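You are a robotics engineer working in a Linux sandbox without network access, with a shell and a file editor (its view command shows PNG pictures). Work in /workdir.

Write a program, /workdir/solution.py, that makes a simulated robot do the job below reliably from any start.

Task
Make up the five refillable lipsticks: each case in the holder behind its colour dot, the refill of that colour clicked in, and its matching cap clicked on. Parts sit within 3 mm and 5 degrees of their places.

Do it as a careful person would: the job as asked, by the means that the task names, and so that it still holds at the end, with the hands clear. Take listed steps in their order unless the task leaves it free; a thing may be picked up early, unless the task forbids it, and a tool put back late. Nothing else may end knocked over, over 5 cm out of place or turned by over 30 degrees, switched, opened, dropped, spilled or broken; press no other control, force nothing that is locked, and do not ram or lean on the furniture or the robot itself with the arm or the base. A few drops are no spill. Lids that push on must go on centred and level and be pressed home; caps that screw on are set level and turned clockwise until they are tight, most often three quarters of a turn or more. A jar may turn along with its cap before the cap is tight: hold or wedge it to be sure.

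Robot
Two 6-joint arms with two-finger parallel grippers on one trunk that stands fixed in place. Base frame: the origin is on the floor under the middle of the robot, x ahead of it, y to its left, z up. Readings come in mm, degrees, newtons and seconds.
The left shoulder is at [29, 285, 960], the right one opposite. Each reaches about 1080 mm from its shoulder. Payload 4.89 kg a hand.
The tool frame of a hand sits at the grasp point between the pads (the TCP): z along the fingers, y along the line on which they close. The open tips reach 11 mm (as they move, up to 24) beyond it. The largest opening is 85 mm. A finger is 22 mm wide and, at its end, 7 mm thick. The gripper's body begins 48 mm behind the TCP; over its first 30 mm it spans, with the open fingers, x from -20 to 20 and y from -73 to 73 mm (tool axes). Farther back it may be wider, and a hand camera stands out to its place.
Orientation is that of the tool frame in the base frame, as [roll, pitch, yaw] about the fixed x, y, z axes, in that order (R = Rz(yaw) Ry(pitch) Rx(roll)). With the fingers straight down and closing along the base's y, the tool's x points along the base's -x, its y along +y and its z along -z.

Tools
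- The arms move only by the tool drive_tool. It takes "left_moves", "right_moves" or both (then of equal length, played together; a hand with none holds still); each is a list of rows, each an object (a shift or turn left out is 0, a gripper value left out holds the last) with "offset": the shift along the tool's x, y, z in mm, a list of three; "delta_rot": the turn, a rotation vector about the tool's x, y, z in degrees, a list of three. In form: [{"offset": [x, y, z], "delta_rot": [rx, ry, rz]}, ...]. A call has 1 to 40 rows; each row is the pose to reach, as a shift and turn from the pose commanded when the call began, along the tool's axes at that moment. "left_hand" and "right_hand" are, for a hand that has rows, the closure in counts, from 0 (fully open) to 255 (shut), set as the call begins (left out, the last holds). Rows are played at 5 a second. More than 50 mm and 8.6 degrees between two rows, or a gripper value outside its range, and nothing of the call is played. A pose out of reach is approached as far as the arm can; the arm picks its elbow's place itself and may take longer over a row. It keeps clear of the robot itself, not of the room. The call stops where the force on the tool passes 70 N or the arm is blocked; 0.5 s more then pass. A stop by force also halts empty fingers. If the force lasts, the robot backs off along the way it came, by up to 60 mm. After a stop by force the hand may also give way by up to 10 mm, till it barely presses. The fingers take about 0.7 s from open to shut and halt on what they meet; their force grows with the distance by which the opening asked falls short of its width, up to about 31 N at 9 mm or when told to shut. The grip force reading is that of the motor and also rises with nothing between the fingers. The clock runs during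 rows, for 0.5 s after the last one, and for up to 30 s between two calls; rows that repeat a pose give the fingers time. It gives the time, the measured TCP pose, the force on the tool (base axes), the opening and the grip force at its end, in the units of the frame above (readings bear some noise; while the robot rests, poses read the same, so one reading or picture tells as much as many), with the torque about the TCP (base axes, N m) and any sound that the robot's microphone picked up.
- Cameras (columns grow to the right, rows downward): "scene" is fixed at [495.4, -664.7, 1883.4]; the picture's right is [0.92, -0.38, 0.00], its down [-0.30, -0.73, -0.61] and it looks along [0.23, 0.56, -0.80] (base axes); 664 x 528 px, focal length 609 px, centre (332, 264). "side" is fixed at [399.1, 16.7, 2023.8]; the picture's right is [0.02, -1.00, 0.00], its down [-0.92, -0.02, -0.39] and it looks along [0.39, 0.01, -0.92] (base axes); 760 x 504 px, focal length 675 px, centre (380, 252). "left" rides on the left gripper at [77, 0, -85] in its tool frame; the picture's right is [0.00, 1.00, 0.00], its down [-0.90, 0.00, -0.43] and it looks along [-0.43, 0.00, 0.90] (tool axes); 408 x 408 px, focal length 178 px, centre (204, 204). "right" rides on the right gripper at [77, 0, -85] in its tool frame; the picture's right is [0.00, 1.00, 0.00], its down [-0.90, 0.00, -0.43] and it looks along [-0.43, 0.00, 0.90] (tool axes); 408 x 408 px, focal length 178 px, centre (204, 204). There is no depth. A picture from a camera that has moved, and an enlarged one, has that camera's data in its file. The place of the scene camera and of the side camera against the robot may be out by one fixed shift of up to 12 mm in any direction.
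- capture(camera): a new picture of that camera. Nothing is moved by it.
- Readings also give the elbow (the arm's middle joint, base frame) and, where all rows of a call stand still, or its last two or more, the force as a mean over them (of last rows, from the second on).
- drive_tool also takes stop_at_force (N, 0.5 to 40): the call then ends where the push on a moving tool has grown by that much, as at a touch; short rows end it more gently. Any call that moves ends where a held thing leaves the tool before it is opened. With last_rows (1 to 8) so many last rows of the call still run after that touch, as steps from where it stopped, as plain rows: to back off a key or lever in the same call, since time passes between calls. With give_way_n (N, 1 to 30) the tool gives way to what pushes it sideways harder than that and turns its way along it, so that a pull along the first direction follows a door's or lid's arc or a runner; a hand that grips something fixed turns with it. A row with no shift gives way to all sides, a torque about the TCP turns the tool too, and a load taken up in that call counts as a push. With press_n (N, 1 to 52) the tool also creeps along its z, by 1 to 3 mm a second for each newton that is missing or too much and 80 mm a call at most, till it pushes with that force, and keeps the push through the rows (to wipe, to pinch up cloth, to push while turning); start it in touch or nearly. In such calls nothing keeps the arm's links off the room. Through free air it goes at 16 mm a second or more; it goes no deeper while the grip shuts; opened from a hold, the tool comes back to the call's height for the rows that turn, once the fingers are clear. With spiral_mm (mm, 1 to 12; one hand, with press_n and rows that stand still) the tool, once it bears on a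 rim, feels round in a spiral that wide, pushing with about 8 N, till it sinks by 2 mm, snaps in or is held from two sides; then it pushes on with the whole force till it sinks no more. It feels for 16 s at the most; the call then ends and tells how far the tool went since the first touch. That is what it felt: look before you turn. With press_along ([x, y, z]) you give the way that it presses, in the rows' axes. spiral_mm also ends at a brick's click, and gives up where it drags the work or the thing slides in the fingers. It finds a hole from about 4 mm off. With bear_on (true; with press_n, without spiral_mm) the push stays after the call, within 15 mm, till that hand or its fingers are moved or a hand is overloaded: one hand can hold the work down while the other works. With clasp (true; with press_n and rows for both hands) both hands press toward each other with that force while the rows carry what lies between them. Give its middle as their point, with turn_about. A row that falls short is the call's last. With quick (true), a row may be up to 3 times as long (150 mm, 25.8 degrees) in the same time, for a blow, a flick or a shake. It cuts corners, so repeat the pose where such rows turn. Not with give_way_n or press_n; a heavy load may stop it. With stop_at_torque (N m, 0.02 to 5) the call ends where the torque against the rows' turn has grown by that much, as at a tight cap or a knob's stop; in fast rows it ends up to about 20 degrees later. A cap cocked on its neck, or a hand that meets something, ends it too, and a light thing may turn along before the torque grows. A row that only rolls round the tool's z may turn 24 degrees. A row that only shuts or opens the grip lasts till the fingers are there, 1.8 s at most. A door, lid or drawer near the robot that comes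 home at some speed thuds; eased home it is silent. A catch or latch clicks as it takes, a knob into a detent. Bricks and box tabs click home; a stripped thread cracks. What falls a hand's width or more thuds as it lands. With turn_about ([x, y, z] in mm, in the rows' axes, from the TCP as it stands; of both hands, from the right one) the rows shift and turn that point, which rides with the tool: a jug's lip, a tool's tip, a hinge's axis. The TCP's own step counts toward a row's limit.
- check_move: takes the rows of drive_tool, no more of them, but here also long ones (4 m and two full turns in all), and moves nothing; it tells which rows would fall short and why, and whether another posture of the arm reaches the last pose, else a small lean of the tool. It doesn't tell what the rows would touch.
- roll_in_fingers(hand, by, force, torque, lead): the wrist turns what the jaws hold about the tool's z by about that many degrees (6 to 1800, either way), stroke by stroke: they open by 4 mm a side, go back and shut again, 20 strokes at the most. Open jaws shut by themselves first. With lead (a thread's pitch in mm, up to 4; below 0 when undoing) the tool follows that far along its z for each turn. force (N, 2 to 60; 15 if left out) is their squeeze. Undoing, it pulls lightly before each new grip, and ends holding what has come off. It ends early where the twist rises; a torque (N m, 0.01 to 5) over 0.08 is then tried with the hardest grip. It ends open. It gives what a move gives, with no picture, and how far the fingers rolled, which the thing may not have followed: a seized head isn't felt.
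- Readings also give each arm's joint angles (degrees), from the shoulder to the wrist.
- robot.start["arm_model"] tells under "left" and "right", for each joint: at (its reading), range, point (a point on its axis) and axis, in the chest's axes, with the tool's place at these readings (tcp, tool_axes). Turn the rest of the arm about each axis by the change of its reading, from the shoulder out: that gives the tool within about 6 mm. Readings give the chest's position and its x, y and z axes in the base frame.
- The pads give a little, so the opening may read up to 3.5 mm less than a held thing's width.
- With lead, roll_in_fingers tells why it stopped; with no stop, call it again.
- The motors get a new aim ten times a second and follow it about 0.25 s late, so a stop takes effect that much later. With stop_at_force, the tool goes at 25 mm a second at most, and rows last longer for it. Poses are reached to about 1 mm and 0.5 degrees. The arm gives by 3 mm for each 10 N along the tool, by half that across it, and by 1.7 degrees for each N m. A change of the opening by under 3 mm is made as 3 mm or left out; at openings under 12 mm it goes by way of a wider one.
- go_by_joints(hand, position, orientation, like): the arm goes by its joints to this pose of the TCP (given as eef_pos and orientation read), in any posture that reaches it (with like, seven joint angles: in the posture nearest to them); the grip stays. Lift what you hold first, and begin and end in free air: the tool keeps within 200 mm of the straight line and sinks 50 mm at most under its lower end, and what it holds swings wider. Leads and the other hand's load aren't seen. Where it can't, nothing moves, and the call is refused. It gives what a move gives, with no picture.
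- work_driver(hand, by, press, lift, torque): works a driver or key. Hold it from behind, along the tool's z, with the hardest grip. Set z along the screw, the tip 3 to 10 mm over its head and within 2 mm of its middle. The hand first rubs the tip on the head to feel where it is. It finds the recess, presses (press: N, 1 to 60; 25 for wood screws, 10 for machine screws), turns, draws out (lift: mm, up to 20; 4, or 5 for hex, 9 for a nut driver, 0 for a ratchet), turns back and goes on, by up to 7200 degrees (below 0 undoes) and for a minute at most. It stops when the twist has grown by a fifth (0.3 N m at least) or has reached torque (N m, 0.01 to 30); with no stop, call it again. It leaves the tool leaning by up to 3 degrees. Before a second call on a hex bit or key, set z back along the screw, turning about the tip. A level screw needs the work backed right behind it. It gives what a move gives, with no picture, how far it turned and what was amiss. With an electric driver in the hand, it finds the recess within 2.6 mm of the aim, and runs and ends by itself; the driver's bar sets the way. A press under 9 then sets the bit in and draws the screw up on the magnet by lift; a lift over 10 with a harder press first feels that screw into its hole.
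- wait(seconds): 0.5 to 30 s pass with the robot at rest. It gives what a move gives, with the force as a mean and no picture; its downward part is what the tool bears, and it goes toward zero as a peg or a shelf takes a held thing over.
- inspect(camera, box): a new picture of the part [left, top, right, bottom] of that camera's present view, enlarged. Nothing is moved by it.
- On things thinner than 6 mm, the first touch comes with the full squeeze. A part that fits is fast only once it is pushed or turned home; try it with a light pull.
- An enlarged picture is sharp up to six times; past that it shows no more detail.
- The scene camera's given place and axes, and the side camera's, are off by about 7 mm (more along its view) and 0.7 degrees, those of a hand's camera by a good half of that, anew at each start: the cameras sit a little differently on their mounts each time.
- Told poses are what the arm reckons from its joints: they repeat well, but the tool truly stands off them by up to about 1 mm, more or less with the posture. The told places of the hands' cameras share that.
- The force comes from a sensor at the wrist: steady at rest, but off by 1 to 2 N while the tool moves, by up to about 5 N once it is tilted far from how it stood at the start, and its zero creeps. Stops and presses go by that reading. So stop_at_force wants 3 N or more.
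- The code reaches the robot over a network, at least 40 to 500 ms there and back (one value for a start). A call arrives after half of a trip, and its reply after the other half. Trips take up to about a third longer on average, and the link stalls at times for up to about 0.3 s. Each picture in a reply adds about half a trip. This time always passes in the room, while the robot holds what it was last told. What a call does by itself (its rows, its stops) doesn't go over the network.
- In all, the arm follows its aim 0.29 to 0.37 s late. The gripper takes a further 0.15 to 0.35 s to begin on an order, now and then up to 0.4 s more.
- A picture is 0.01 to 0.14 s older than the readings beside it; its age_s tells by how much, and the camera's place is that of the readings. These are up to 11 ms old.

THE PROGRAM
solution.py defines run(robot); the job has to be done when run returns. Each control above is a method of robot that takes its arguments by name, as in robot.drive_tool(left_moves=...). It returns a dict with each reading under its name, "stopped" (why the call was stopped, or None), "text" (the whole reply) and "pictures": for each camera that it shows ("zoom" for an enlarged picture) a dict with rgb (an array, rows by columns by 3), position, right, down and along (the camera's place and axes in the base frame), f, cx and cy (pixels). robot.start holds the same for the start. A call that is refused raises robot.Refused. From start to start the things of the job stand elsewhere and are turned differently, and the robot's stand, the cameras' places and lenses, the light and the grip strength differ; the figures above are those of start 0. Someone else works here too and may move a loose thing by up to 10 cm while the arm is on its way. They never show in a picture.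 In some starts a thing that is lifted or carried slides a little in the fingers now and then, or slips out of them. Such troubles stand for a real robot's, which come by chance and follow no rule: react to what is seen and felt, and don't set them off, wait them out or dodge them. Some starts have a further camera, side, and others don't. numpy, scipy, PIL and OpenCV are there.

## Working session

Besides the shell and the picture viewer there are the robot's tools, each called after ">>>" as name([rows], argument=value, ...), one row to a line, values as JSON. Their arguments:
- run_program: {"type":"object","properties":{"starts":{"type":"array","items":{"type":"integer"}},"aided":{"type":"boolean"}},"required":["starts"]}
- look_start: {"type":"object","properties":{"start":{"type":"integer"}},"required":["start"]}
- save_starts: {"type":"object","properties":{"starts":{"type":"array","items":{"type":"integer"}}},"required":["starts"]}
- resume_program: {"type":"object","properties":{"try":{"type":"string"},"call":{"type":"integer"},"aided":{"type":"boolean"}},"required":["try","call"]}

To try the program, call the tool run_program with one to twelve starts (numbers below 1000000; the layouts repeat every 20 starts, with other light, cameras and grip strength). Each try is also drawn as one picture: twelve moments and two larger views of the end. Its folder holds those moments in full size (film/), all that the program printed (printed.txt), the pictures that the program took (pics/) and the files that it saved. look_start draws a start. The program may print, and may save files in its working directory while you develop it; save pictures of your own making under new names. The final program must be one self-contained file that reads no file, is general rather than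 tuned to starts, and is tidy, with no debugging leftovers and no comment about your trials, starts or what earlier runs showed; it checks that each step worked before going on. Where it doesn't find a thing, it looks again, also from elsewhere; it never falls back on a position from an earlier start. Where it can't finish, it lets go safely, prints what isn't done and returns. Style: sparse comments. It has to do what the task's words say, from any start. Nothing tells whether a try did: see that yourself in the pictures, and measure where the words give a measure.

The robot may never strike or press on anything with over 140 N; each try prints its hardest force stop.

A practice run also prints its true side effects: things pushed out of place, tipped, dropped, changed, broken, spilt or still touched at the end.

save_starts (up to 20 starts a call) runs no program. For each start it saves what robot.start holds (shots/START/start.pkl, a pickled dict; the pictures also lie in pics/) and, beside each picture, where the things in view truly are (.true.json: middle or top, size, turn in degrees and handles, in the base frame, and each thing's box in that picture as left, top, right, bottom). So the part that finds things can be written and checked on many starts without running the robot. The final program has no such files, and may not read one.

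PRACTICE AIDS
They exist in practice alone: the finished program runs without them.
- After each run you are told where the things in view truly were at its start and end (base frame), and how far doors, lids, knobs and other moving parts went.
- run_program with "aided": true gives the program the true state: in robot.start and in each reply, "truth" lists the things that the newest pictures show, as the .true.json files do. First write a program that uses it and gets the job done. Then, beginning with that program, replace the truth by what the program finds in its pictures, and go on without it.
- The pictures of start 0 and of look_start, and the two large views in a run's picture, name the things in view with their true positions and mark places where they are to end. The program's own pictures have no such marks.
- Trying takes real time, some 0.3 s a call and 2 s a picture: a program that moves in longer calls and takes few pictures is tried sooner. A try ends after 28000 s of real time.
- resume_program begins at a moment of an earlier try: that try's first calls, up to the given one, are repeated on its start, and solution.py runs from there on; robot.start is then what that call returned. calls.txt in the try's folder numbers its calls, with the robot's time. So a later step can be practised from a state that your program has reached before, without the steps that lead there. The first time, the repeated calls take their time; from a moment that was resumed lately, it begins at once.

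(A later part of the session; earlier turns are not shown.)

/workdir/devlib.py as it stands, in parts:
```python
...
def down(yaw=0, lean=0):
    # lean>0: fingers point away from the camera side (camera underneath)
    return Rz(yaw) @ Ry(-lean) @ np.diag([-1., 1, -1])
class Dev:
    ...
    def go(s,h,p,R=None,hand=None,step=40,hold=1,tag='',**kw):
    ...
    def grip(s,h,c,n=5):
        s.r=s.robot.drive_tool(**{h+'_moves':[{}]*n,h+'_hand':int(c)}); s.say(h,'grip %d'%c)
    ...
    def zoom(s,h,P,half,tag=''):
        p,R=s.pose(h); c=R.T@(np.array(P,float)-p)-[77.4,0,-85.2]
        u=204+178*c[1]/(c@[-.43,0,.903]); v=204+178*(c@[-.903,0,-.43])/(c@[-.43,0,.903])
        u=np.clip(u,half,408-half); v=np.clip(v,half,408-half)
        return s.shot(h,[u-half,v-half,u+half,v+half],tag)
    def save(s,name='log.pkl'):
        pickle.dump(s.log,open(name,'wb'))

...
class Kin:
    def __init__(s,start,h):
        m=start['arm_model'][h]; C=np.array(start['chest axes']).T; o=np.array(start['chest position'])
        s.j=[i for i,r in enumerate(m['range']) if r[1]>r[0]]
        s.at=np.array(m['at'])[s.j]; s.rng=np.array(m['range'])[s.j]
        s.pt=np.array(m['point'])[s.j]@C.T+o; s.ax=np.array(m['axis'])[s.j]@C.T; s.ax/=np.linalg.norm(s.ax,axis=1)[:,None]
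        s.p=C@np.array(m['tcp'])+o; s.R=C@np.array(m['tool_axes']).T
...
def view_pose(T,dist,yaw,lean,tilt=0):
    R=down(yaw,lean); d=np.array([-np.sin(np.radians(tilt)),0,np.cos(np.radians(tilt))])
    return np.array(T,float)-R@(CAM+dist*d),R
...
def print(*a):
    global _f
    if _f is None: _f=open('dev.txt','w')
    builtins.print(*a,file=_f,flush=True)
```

```bash
mkdir -p /workdir/src; cd /workdir; cat > src/a_base.py <<'E'
"""Makes up five refillable lipsticks: cases into the holder, refills into the cases, caps on.

Lengths are in mm and angles in degrees; a pose is a 4 x 4 matrix in the base frame.
A part's own frame has its origin in the middle of its foot and z along its axis.
"""
from itertools import product

import cv2
import numpy as np
from scipy.optimize import least_squares, linear_sum_assignment
from scipy.spatial.transform import Rotation

HANDS = ('left', 'right')
KINDS = ('case', 'refill', 'cap')
UP = np.array([0., 0., 1.])


class Retry(Exception):
    """A step did not work out; the scene has to be looked at again."""


def unit(v):
    return v / (np.linalg.norm(v, axis=-1, keepdims=True) + 1e-12)


def ramp(x, low, high):
    return np.clip((x - low) / (high - low), 0, 1)


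def wrap(angle, period=360):
    return (angle + period / 2) % period - period / 2


def pose(rotation, position):
    T = np.eye(4)
    T[:3, :3], T[:3, 3] = rotation, position
    return T


def shift(x=0, y=0, z=0):
    return pose(np.eye(3), (x, y, z))


def turn(x=0, y=0, z=0):
    return pose(cv2.Rodrigues(np.radians([x, y, z]))[0], 0)


def inv(T):
    return pose(T[:3, :3].T, -T[:3, :3].T @ T[:3, 3])


def rotvec(T):
    return Rotation.from_matrix(T[:3, :3]).as_rotvec(degrees=True)


def place(T, points):
    return np.asarray(points, float) @ T[:3, :3].T + T[:3, 3]


def yaw_of(T):
    return np.degrees(np.arctan2(T[1, 0] - T[0, 1], T[0, 0] + T[1, 1]))


def tilt_of(T):
    return np.degrees(np.arccos(np.clip(T[2, 2], -1, 1)))


def grid(*axes):
    return np.stack(np.meshgrid(*axes, indexing='ij'), -1).reshape(-1, len(axes))


def cells(low, high, step):
    n = max(1, round((high - low) / step))
    return low + (np.arange(n) + .5) * (high - low) / n


# Shapes

def square(half_x, half_y=None, x=0, y=0):
    return np.array([[1, -1], [1, 1], [-1, 1], [-1, -1]]) * [half_x, half_y or half_x] + [x, y]


def circle(radius, x=0, y=0, sides=20):
    a = np.arange(sides) * 2 * np.pi / sides
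    return radius * np.c_[np.cos(a), np.sin(a)] + [x, y]


def sides_of(outline):
    for a, b in zip(outline, np.roll(outline, -1, 0)):
        length = np.linalg.norm(b - a)
        along = np.r_[b - a, 0] / length
        yield np.r_[a, 0], along, np.cross(along, UP), length


class Solid:
    """A convex prism, given by its corners and its bounding planes."""

    def __init__(self, corners, planes):
        self.corners, self.planes = corners, planes
        self.middle = corners.mean(0)
        self.radius = np.linalg.norm(corners - self.middle, axis=1).max()

    @classmethod
    def prism(cls, outline, low, high):
        planes = [np.r_[out, -out @ start] for start, _, out, _ in sides_of(outline)]
        corners = [[x, y, z] for x, y in outline for z in (low, high)]
        return cls(np.array(corners, float), np.array(planes + [[0, 0, 1, -high], [0, 0, -1, low]]))

    def at(self, T):
        return Solid(place(T, self.corners), self.planes @ inv(T))

    def distance(self, points):
        return (points @ self.planes[:, :3].T + self.planes[:, 3]).max(-1)


class Model:
    """A rigid thing: its solids, the edges that show in a picture and its painted skin."""

    def __init__(self, step):
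        self.step, self.solids = step, []
        self.edges = np.zeros((0, 13))  # point, tangent, normals of both faces, 1 if only an outline
        self.skin = np.zeros((0, 7))  # point, normal, area
        self.paint = np.zeros(0, int)

    def loop(self, outline, z, normal, wall=False):
        for start, along, out, length in sides_of(outline):
            other = out if wall else normal
            self.edges = np.vstack([self.edges] + [
                np.r_[start + along * s + UP * z, along, other if normal is None else normal, other, 0]
                for s in cells(0, length, self.step / 2)])
        return self

    def coat(self, points, normal, area, paint):
        rows = np.c_[points, np.tile(np.r_[normal, area], (len(points), 1))]
        self.skin = np.vstack([self.skin, rows])
        self.paint = np.r_[self.paint, [paint] * len(points)].astype(int)

    def patch(self, outline, z, normal, paint, holes=()):
        xs, ys = (cells(a, b, self.step) for a, b in zip(outline.min(0), outline.max(0)))
        points = grid(xs, ys, [z])
        keep = Solid.prism(outline, z - 1, z + 1).distance(points) < 0
        for hole in holes:
            keep &= Solid.prism(hole, z - 1, z + 1).distance(points) > 0
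        self.coat(points[keep], normal, np.ptp(outline, axis=0).prod() / len(points), paint)
        return self

    def prism(self, outline, low, high, paint):
        self.solids.append(Solid.prism(outline, low, high))
        sides = list(sides_of(outline))
        for k, (start, along, out, length) in enumerate(sides):
            self.edges = np.vstack([self.edges] + [
                np.r_[start + UP * z, UP, out, sides[k - 1][2], len(sides) > 4]
                for z in cells(low, high, self.step / 2)])
            if paint is not None:
                sz = grid(cells(0, length, self.step), cells(low, high, self.step))
                self.coat(start + sz[:, :1] * along + sz[:, 1:] * UP, out, length * (high - low) / len(sz), paint)
        return self

    def at(self, T):
        return [solid.at(T) for solid in self.solids]


COLOUR, GOLD, CLEAR, WOOD, GREY, DARK = range(6)
E
cat > src/b_kit.py <<'E'

HALF = 11.4
LENGTH = {'case': 34, 'refill': 65, 'cap': 51}
WIDTH = {'case': 23, 'refill': 16, 'cap': 23}
HOLDER_HEIGHT, RACK_HEIGHT, BOARD_THICKNESS = 27, 18, 9
SEAT = {'case': -15, 'refill': -2.6, 'cap': 19.2}  # height of a fitted part's foot over the holder's top
POCKET_X, DOT_X, POCKET_Y = 6, -18.3, (92, 46, 0, -46, -92)
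BOARD_OUTLINE, HOLDER_OUTLINE, RACK_OUTLINE = square(95, 400), square(29.8, 117.7), square(44, 118, y=-265)


def make_models():
    body, bore = square(HALF), circle(8.2)
    case = Model(4.5).prism(body, 0, 30.5, COLOUR).prism(body, 30.5, 34, GOLD)
    case.loop(body, 0, -UP, True).loop(body, 30.5, None, True).loop(body, 34, UP, True).loop(bore, 34, UP)
    case.patch(body, 0, -UP, COLOUR).patch(body, 34, UP, GOLD, [bore])

    cap = Model(4.5).prism(body, 0, 42, CLEAR).prism(body, 42, 51, COLOUR)
    cap.loop(body, 0, -UP, True).loop(body, 42, None, True).loop(body, 51, UP, True).patch(body, 51, UP, COLOUR)

    sleeve, band, bullet = circle(7.8), circle(8), circle(6.3)
    refill = Model(4.5).prism(sleeve, 0, 35, COLOUR).prism(band, 35, 45, GOLD).prism(bullet, 45, 60, COLOUR)
    refill.loop(sleeve, 0, -UP, True).loop(band, 35, None, True).loop(band, 45, None, True)
    refill.patch(sleeve, 0, -UP, COLOUR).patch(bullet, 60, UP, COLOUR)

    holder = Model(4).prism(HOLDER_OUTLINE, -HOLDER_HEIGHT, 0, None)
    holder.edges = holder.edges[:0]
    holder.loop(HOLDER_OUTLINE, 0, UP)
    for y in POCKET_Y:
        dot = circle(7.5, DOT_X, y)
        holder.loop(dot, 0, UP).loop(square(12.1, x=POCKET_X, y=y), 0, UP)
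        holder.patch(dot, 0, UP, COLOUR).patch(circle(11.5, DOT_X, y), 0, UP, GREY, [circle(8.5, DOT_X, y)])

    board = Model(16).prism(BOARD_OUTLINE, -BOARD_THICKNESS, 0, None).prism(RACK_OUTLINE, 0, RACK_HEIGHT, None)
    board.edges = board.edges[:0]
    board.loop(BOARD_OUTLINE, 0, UP).loop(RACK_OUTLINE, RACK_HEIGHT, UP)
    board.patch(BOARD_OUTLINE, 0, UP, WOOD, [HOLDER_OUTLINE, RACK_OUTLINE])
    board.patch(HOLDER_OUTLINE, HOLDER_HEIGHT, UP, GREY).patch(RACK_OUTLINE, RACK_HEIGHT, UP, DARK)
    board.patch(square(125, 430), -BOARD_THICKNESS, UP, GREY, [BOARD_OUTLINE])
    return {'case': case, 'cap': cap, 'refill': refill, 'holder': holder, 'board': board}


MODELS = make_models()
E
cat > src/c_view.py <<'E'


# Seeing

WOOD_TINT = np.array([1.2, 1, .76])


def told_camera(picture):
    u, _, vt = np.linalg.svd(np.c_[picture['right'], picture['down'], picture['along']])
    return pose(u @ vt, picture['position'])


def grey_balance(rgb):
    pixels = rgb.reshape(-1, 3).astype(float)
    pixels = pixels[(pixels.min(1) > 40) & (pixels.max(1) < 250)]
    return np.median(pixels / pixels[:, 1:2], 0) if len(pixels) > 100 else np.ones(3)


class View:
    """One picture, with a soft map for each paint and the depth of what is known to be in it."""

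    def __init__(self, picture, cast, fix=np.eye(4)):
        self.told = told_camera(picture)
        self.camera = self.told @ fix
        self.f, self.centre = picture['f'], np.array([picture['cx'], picture['cy']]) - .5
        self.raw = picture['rgb']
        self.size = np.array(self.raw.shape[1::-1])
        self.depth = np.full(self.raw.shape[:2], np.inf, np.float32)
        self.balance(cast)

    def balance(self, cast):
        self.rgb = cv2.GaussianBlur((self.raw / cast).astype(np.float32), (0, 0), .8)
        r, g, b = cv2.split(self.rgb)
        value = self.rgb.max(-1)
        redness, warmth = (r - 2 * g + b) / (value + 20), (r - b) / (value + 20)
        colour = ramp(redness, .05, .13)
        grey = (1 - colour) * ramp(warmth, .24, .14)
        gold = ramp(redness, -.05, -.13) * ramp(warmth, .3, .45)
        clear = (1 - colour) * ramp(warmth, .36, .22)
        dark = (1 - colour) * ramp(value / np.percentile(value, 80), .7, .5)
        self.maps = np.stack([colour, gold, clear, 1 - colour - grey, grey, dark])
        self.hue = np.degrees(np.arctan2(np.sqrt(3) * (g - b), 2 * r - g - b))

    @property
    def eye(self):
        return self.camera[:3, 3]

    def project(self, points):
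        local = (points - self.eye) @ self.camera[:3, :3]
        depth = np.maximum(local[..., 2], 1e-3)
        return self.centre + self.f * local[..., :2] / depth[..., None], depth

    def rays(self, pixels):
        flat = (pixels - self.centre) / self.f
        return np.concatenate([flat, np.ones_like(flat[..., :1])], -1) @ self.camera[:3, :3].T

    def hit(self, pixels, z):
        rays = self.rays(pixels)
        return self.eye + rays * (z - self.eye[2]) / np.minimum(rays[..., 2:], -1e-3)

    def index(self, pixels):
        column, row = np.moveaxis(np.clip(np.rint(pixels), 0, self.size - 1).astype(int), -1, 0)
        return row, column

    def shows(self, pixels, depth, blockers=None):
        inside = ((pixels > 1) & (pixels < self.size - 2)).all(-1) & (depth > 1)
        return inside & (depth < (self.depth if blockers is None else blockers)[self.index(pixels)] + 4)

    def render(self, solids):
        """Depth picture of the solids, a little fattened."""
        small = np.full((self.size[::-1] + 1) // 2, np.inf, np.float32)
        for solid in solids:
            pixels = self.project(solid.corners)[0] / 2
            u0, v0 = np.clip(pixels.min(0), 0, small.shape[::-1]).astype(int)
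            u1, v1 = np.clip(pixels.max(0) + 2, 0, small.shape[::-1]).astype(int)
            if u0 >= u1 or v0 >= v1:
                continue
            rays = self.rays(np.dstack(np.meshgrid(np.arange(u0, u1), np.arange(v0, v1))) * 2 + .5)
            slope = rays @ solid.planes[:, :3].T + 1e-9
            reach = -(solid.planes @ np.r_[self.eye, 1]) / slope
            enter, leave = np.where(slope < 0, reach, 0).max(-1), np.where(slope > 0, reach, np.inf).min(-1)
            small[v0:v1, u0:u1] = np.minimum(small[v0:v1, u0:u1], np.where(enter < leave, enter, np.inf))
        full = cv2.resize(small, tuple(self.size.tolist()), interpolation=cv2.INTER_NEAREST)
        return cv2.erode(full, np.ones((3, 3), np.uint8))


def paint_score(views, model, poses, offsets=np.zeros((1, 3)), maps=None):
    """For each pose and offset: the skin area (mm2) seen in its paint, and all the skin area seen."""
    good, seen = np.zeros((2, len(poses), len(offsets)))
    for k, T in enumerate(poses):
        points, normals = place(T, model.skin[:, :3]), model.skin[:, 3:6] @ T[:3, :3].T
        for view in views:
            area = model.skin[:, 6] * (unit(view.eye - points) * normals).sum(1)
            area *= np.where((model.paint == CLEAR) | (model.paint == GOLD), .3, 1)
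            front = area > 0
            pixels, depth = view.project(points[front] + offsets[:, None])
            weight = area[front] * view.shows(pixels, depth)
            good[k] += (weight * (maps[view] if maps else view.maps)[(model.paint[front], *view.index(pixels))]).sum(1)
            seen[k] += weight.sum(1)
    return good, seen


def best_pose(views, model, poses, offsets, maps=None):
    good, seen = paint_score(views, model, poses, offsets, maps)
    score = 2 * good - seen
    k, j = np.unravel_index(score.argmax(), score.shape)
    return shift(*offsets[j]) @ poses[k], score[k, j], good[k, j] / (seen[k, j] + 1)


def edge_evidence(view, model, T, reach):
    """Looks across each visible model edge; gives the offsets (mm) and strengths of what it finds."""
    points = place(T, model.edges[:, :3])
    along, first, second = (model.edges[:, k:k + 3] @ T[:3, :3].T for k in (3, 6, 9))
    ray = unit(points - view.eye)
    first, second = (first * ray).sum(1) < 0, (second * ray).sum(1) < 0
    across = np.cross(along, ray)
    pixels, depth = view.project(points)
    keep = np.where(model.edges[:, 12] > 0, first != second, first | second)
    keep &= view.shows(pixels, depth) & (np.linalg.norm(across, axis=1) > .3)
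    points, along, across = points[keep], along[keep], unit(across[keep])
    if len(points) < 5:
        return None
    step = max(.6 * np.median(depth[keep]) / view.f, .15)
    count = int(reach / step) + 3
    offsets = np.arange(-count, count + 1) * step
    profile = 0
    for slide in (-2 * step, 0, 2 * step):
        pixels = view.project((points + slide * along)[:, None] + offsets[:, None] * across[:, None])[0]
        profile += cv2.remap(view.rgb, pixels.astype(np.float32), None, cv2.INTER_LINEAR, borderMode=cv2.BORDER_REPLICATE) / 3
    change = (profile[:, 2:] - profile[:, :-2]) / (profile.mean((1, 2), keepdims=True) + 30)
    light = change.mean(-1, keepdims=True)
    slope = np.linalg.norm(light + 3 * (change - light), axis=-1)
    before, here, after = slope[:, :-2], slope[:, 1:-1], slope[:, 2:]
    peak = (here > before) & (here >= after)
    found = offsets[2:-2] + step * np.where(peak, .5 * (before - after) / (before - 2 * here + after - 1e-9), 0)
    return points, across, found, peak * here ** 2 / (here ** 2 + .08 ** 2), step


def align(views, model, T, freedom, reach=3., axes=np.eye(3)):
    """Fits the model's edges; freedom is the spread allowed for shifts and turns along the axes.

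    Gives the pose and the share of the edges that the pictures bear out."""
    pivot = place(T, np.mean([solid.middle for solid in model.solids], 0))
    freedom, start, motion, support = np.array(freedom, float), T, np.zeros(6), 0
    for span in (reach, reach / 2, 1.):
        evidence = [e for e in (edge_evidence(view, model, T, span) for view in views) if e]
        if not evidence:
            break
        rows = [np.c_[across @ axes, np.radians(np.cross(points - pivot, across) @ axes)] * freedom
                for points, across, *_ in evidence]
        before = motion
        for spread in np.geomspace(span / 2, span / 5, 6):
            normal, target, shares = np.eye(6), np.zeros(6), []
            for J, (_, _, found, strength, step) in zip(rows, evidence):
                sigma = max(spread, 1.2 * step)
                weight = strength * np.exp(-.5 * ((found - (J @ (motion - before))[:, None]) / sigma) ** 2)
                shares.append(weight.max(1))
                weight = weight / (weight.sum(1, keepdims=True) + .3) / (2 * sigma) ** 2
                normal += J.T @ (J * weight.sum(1, keepdims=True))
                target += J.T @ (weight * (found + (J @ before)[:, None])).sum(1)
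            motion = np.linalg.solve(normal, target)
        move, spin = (motion * freedom).reshape(2, 3) @ axes.T
        T = shift(*(pivot + move)) @ turn(*spin) @ shift(*-pivot) @ start
        support = np.concatenate(shares).mean()
    return T, support


def find_board(views):
    """Coarse pose of the kit's board: z up, x away from the robot, the rack on its -y side."""
    model, best = MODELS['board'], (None, 0, 0)
    sparse = Model(0)
    sparse.skin, sparse.paint = model.skin[::5], model.paint[::5]
    offsets = grid(np.arange(450, 1101, 25), np.arange(-400, 401, 25), [0])
    for z in (700, 760, 820):
        found = best_pose(views, sparse, [shift(z=z) @ turn(z=a) for a in range(-40, 41, 8)], offsets)
        best = max(best, found, key=lambda b: b[1])
    T = best[0]
    for step in (16, 8, 4) if T is not None else ():
        near = np.arange(-2, 3) * step
        T, _, fill = best_pose(views, model, [T @ turn(z=a / 6) for a in near], grid(near, near, near))
    return T if T is not None and fill > .6 else None
E
cat > build.py <<'E'
import glob
open('/workdir/lip.py','w').write(''.join(open(f).read() for f in sorted(glob.glob('/workdir/src/*.py'))))
E
python3 build.py; cat > /tmp/t1.py <<'E'
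import sys,pickle,json,glob,time; sys.path.insert(0,'/workdir')
from lip import *
np.set_printoptions(precision=1,suppress=True)
def truth(s):
    th={}
    for f in glob.glob(f'/workdir/shots/{s}/pics/*.true.json'):
        for t in json.load(open(f))['things']: th[t['name']]=t
    return th
for s in range(20):
    d=pickle.load(open(f'/workdir/shots/{s}/start.pkl','rb')); c=np.array(truth(s)['red lipstick refill']['centre'])+[22,313,-32]
    V={n:View(p,grey_balance(p['rgb'])) for n,p in d['pictures'].items()}
    out=[]
    for names in (('scene',),('scene','left','right')):
        t=time.time(); T=find_board([V[n] for n in names])
        out.append('None' if T is None else '%s %.1f %.1fs'%(T[:3,3]-c,yaw_of(T),time.time()-t))
    print(s,*out,sep=' | ')
E
python3 /tmp/t1.py
```

```text
0 | [ 1. -3. 15.] 0.0 0.6s | [ 10.   6. -13.] 0.0 1.8s
1 | [ -7. -15.  -5.] -0.7 0.6s | [-11.   2.  11.] 0.0 1.8s
2 | [-15. -15.   3.] 0.0 0.6s | [-19. -15.  15.] 0.0 1.8s
3 | [31. 20. 35.] 0.7 0.7s | [ 1.  1. -5.] 0.0 1.9s
4 | [ 6.  9. 15.] 0.7 0.6s | [10.  1. -1.] 0.7 1.9s
5 | [18. 23. 11.] -0.7 0.7s | [ 30.  26. -21.] -0.7 1.8s
6 | [ 10. -11. -13.] 0.0 0.6s | [10. -6. -9.] 0.0 1.8s
7 | [  1. -18.  -1.] 0.0 0.6s | [-3. -2.  3.] 0.0 1.9s
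8 | [14. 10. -9.] 0.0 0.7s | [ 18.   2. -25.] 0.0 1.8s
9 | [18. -2.  3.] 0.0 0.6s | [ 22.  11. -17.] 0.0 1.8s
10 | [14. -2.  7.] 0.0 0.6s | [ 18.   6. -13.] 0.0 1.8s
11 | [-3. -3. 35.] 0.7 0.6s | [10.  6. -5.] 0.0 1.9s
12 | [-7.  8. 35.] 0.0 0.6s | [ 2.  2. -5.] 0.0 1.8s
13 | [ 14.   0. -21.] -0.7 0.7s | [ 6.  3. -5.] 0.0 1.8s
14 | [-3. 24. 35.] 0.0 0.6s | [ 14.   6. -13.] 0.0 1.7s
15 | [  2. -18.  27.] -0.7 0.6s | [10. -6. -1.] 0.0 1.7s
16 | [ -7. -18. -21.] 0.7 0.6s | [-15. -22.  11.] 0.7 1.8s
17 | [-32.   4.  43.] -0.7 0.7s | [-28.  -1.  35.] 0.0 1.9s
18 | [ 1.  2. 27.] -0.7 0.6s | [  9.   6. -13.] 0.0 1.9s
19 | [-11.  -1.  -1.] 0.0 0.6s | [-7. -1. 15.] -1.3 1.8s
```

```bash
cd /workdir; cat > solution.py <<'E'
import sys; sys.path.insert(0,'/workdir')
from devlib import *
def run(robot):
    D=Dev(robot)
    D.go('left',[600,100,960],down(0),hand=170)
    for yaw,T in ((0,0),(90,0),(180-15,0)):
        D.go('left',[600,100,960],down(-yaw if yaw<100 else -90))
        if yaw>100: D.grip('left',0)
        D.go('right',[600,-150,1000],down(90,50))
        D.zoom('right',[600,100,1010],85,'gripper')
    D.go('right',[600,-250,1000],down(0,0))
    D.go('left',[600,350,1000],down(0,0))
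    for yaw,lean,tilt,dist in ((0,0,0,230),(0,25,13,250),(60,45,20,170),(-70,45,20,170)):
        T=[807,-325,787] if lean<40 else [829,-229 if yaw<0 else -421,815]
        D.go('right',D.pose('right')[0]+[0,0,30])
        D.go('right',*view_pose(T,dist,yaw,lean,tilt)); D.zoom('right',T,125 if lean<40 else 40,'rack')
    D.save()
E
```

```text
(no output)
```

>>> run_program(starts=[0])

```text
start 0: the program ran to its end; ended at 43 s after 25 calls; force stops 0; side effects: none; picture: runs/009_start0/film.png
truly, at the start (base frame, mm): red lipstick case middle [767.0, 207.0, 786.0], turned -102.0 degrees; pink lipstick case middle [767.0, 99.0, 786.0], turned -95.0 degrees; orange lipstick case middle [767.0, 315.0, 786.0], turned -88.0 degrees; purple lipstick case middle [776.0, 146.0, 786.0], turned 11.0 degrees; brown lipstick case middle [767.0, 261.0, 786.0], turned -74.0 degrees; red lipstick refill middle [785.0, -373.0, 801.0], turned -90.0 degrees; pink lipstick refill middle [829.0, -229.0, 801.0], turned -90.0 degrees; orange lipstick refill middle [829.0, -421.0, 801.0], turned -90.0 degrees; purple lipstick refill middle [829.0, -325.0, 801.0], turned -90.0 degrees; brown lipstick refill middle [785.0, -277.0, 801.0], turned -90.0 degrees; red lipstick cap middle [847.0, 99.0, 794.0], turned -80.0 degrees; pink lipstick cap middle [847.0, 261.0, 794.0], turned -86.0 degrees; orange lipstick cap middle [847.0, 153.0, 794.0], turned -92.0 degrees; purple lipstick cap middle [851.0, 300.0, 780.0], turned -138.0 degrees; brown lipstick cap middle [847.0, 207.0, 794.0], turned -104.0 degrees
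truly, at the end (base frame, mm): red lipstick case middle [767.0, 207.0, 786.0], turned -102.0 degrees; pink lipstick case middle [767.0, 99.0, 786.0], turned -95.0 degrees; orange lipstick case middle [767.0, 315.0, 786.0], turned -88.0 degrees; purple lipstick case middle [776.0, 146.0, 786.0], turned 11.0 degrees; brown lipstick case middle [767.0, 261.0, 786.0], turned -74.0 degrees; red lipstick refill middle [785.0, -373.0, 801.0], turned -90.0 degrees; pink lipstick refill middle [829.0, -229.0, 801.0], turned -90.0 degrees; orange lipstick refill middle [829.0, -421.0, 801.0], turned -90.0 degrees; purple lipstick refill middle [829.0, -325.0, 801.0], turned -90.0 degrees; brown lipstick refill middle [785.0, -277.0, 801.0], turned -90.0 degrees; red lipstick cap middle [847.0, 99.0, 794.0], turned -80.0 degrees; pink lipstick cap middle [847.0, 261.0, 794.0], turned -86.0 degrees; orange lipstick cap middle [847.0, 153.0, 794.0], turned -92.0 degrees; purple lipstick cap middle [851.0, 300.0, 780.0], turned -138.0 degrees; brown lipstick cap middle [847.0, 207.0, 794.0], turned -104.0 degrees; lipstick kit board middle [807.0, -60.0, 773.0], turned -90.0 degrees
```

```bash
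cd /workdir; cat > dbg.py <<'E'
import sys,pickle,json,glob,time; sys.path.insert(0,'/workdir')
from lip import *
from PIL import Image
np.set_printoptions(precision=2,suppress=True,linewidth=170)
def draw(view,items,scale=2,solids=()):
    im=cv2.resize(np.ascontiguousarray(view.raw),None,fx=scale,fy=scale,interpolation=cv2.INTER_CUBIC)
    for model,T in items:
        e=edge_evidence(view,model,T,1)
        if e:
            for u,v in (view.project(e[0])[0]+.5)*scale-.5: cv2.circle(im,(int(u*16),int(v*16)),16,(0,255,0),-1,cv2.LINE_AA,4)
    for s in solids:
        px,d=view.project(s.corners)
        if d.min()>5: cv2.polylines(im,[cv2.convexHull(((px+.5)*scale).astype(np.int32))],True,(0,255,255),1)
    return im
def sheet(ims,cols,name='/workdir/v/a.png'):
    ims=list(ims)+[ims[0]*0]*(-len(ims)%cols)
    Image.fromarray(np.vstack([np.hstack(ims[i:i+cols]) for i in range(0,len(ims),cols)])).save(name)
def oldfix(s,h):
    z=pickle.load(open('/workdir/v/cal004.pkl','rb'))[s,h]
    return shift(*z[:3])@turn(*-z[3:6])
E
cat > /tmp/t2.py <<'E'
exec(open('/workdir/dbg.py').read())
L=pickle.load(open(sorted(glob.glob('/workdir/runs/*_start0/log.pkl'))[-1],'rb'))
ims=[]
for l in L[:3]:
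    v=View(l['pic'],np.ones(3),oldfix(0,'right')); st=l['state']
    T=pose(Rotation.from_euler('xyz',st['left_orientation'],degrees=True).as_matrix(),st['left_eef_pos'])
    ax=0 if abs(T[0,0])>.7 else 1
    # orthographic-like resample on the plane through the TCP that faces the camera
    a=np.arange(-110,110,.4); z=np.arange(-180,40,.4)
    P=np.zeros((len(z),len(a),3)); P[...,ax]=a[None]; P[...,2]=z[:,None]
    im=cv2.remap((255*(v.raw/255.)**.6).astype('u1'),v.project(place(T,P))[0].astype('f4'),None,cv2.INTER_CUBIC)
    for k in range(-180,110,20):
        if k>-110: im[::3,int((k+110)/.4)]=(255,0,0) if k else (0,255,0)
        if k<40: im[int((k+180)/.4),::3]=(255,0,0) if k else (0,255,0)
    ims.append(im); print(st['left_finger_gap'],inv(T)@np.r_[v.eye,1])
v=View(L[3]['pic'],np.ones(3),oldfix(0,'right'))
for z,k in ((788.2,3),):
    g=np.arange(-137.5,137.5,.5); P=np.dstack([*np.meshgrid(g+807,g-325+1.2,indexing='ij'),np.full((550,550),z)])
    im=cv2.remap(v.raw,v.project(P)[0].astype('f4'),None,cv2.INTER_CUBIC); ims.append(im)
    d=np.abs(np.diff(im[:,270:280].astype(float).mean(1),axis=0)).sum(1); print('rack x',g[:-1][d>25]+.25)
    d=np.abs(np.diff(im[265:275].astype(float).mean(0),axis=0)).sum(1); print('rack y',g[:-1][d>25]+.25)
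for l,c in ((L[5],[829,-421+1.2,770.2]),(L[6],[829,-229+1.2,770.2])):
    v=View(l['pic'],np.ones(3),oldfix(0,'right'))
    T,q=align([v],MODELS['refill'],shift(*c),[2,2,.01,.01,.01,.01]); print(T[:3,3],q)
    ims.append(cv2.resize(draw(v,[(MODELS['refill'],T)]),(550,550),interpolation=cv2.INTER_AREA))
sheet(ims,3)
E
python3 /tmp/t2.py
```

```text
28.8 [   1.31 -364.06  -32.47    1.  ]
28.8 [-364.2    -0.29  -33.9     1.  ]
85.1 [-364.23    0.1   -33.63    1.  ]
rack x [-99.75 -99.25 -87.25 -86.75 -45.75  13.25  13.75  15.75  16.25  17.25  17.75  18.25  19.25  19.75  32.25  33.75  34.75  44.75  45.25  86.25  87.25]
rack y [-124.25 -123.75 -115.75 -115.25  115.25  127.75  128.25  128.75]
[ 829.48 -419.7   770.2 ] 0.3841377271183956
[ 829.17 -228.94  770.2 ] 0.3654036041413656
```

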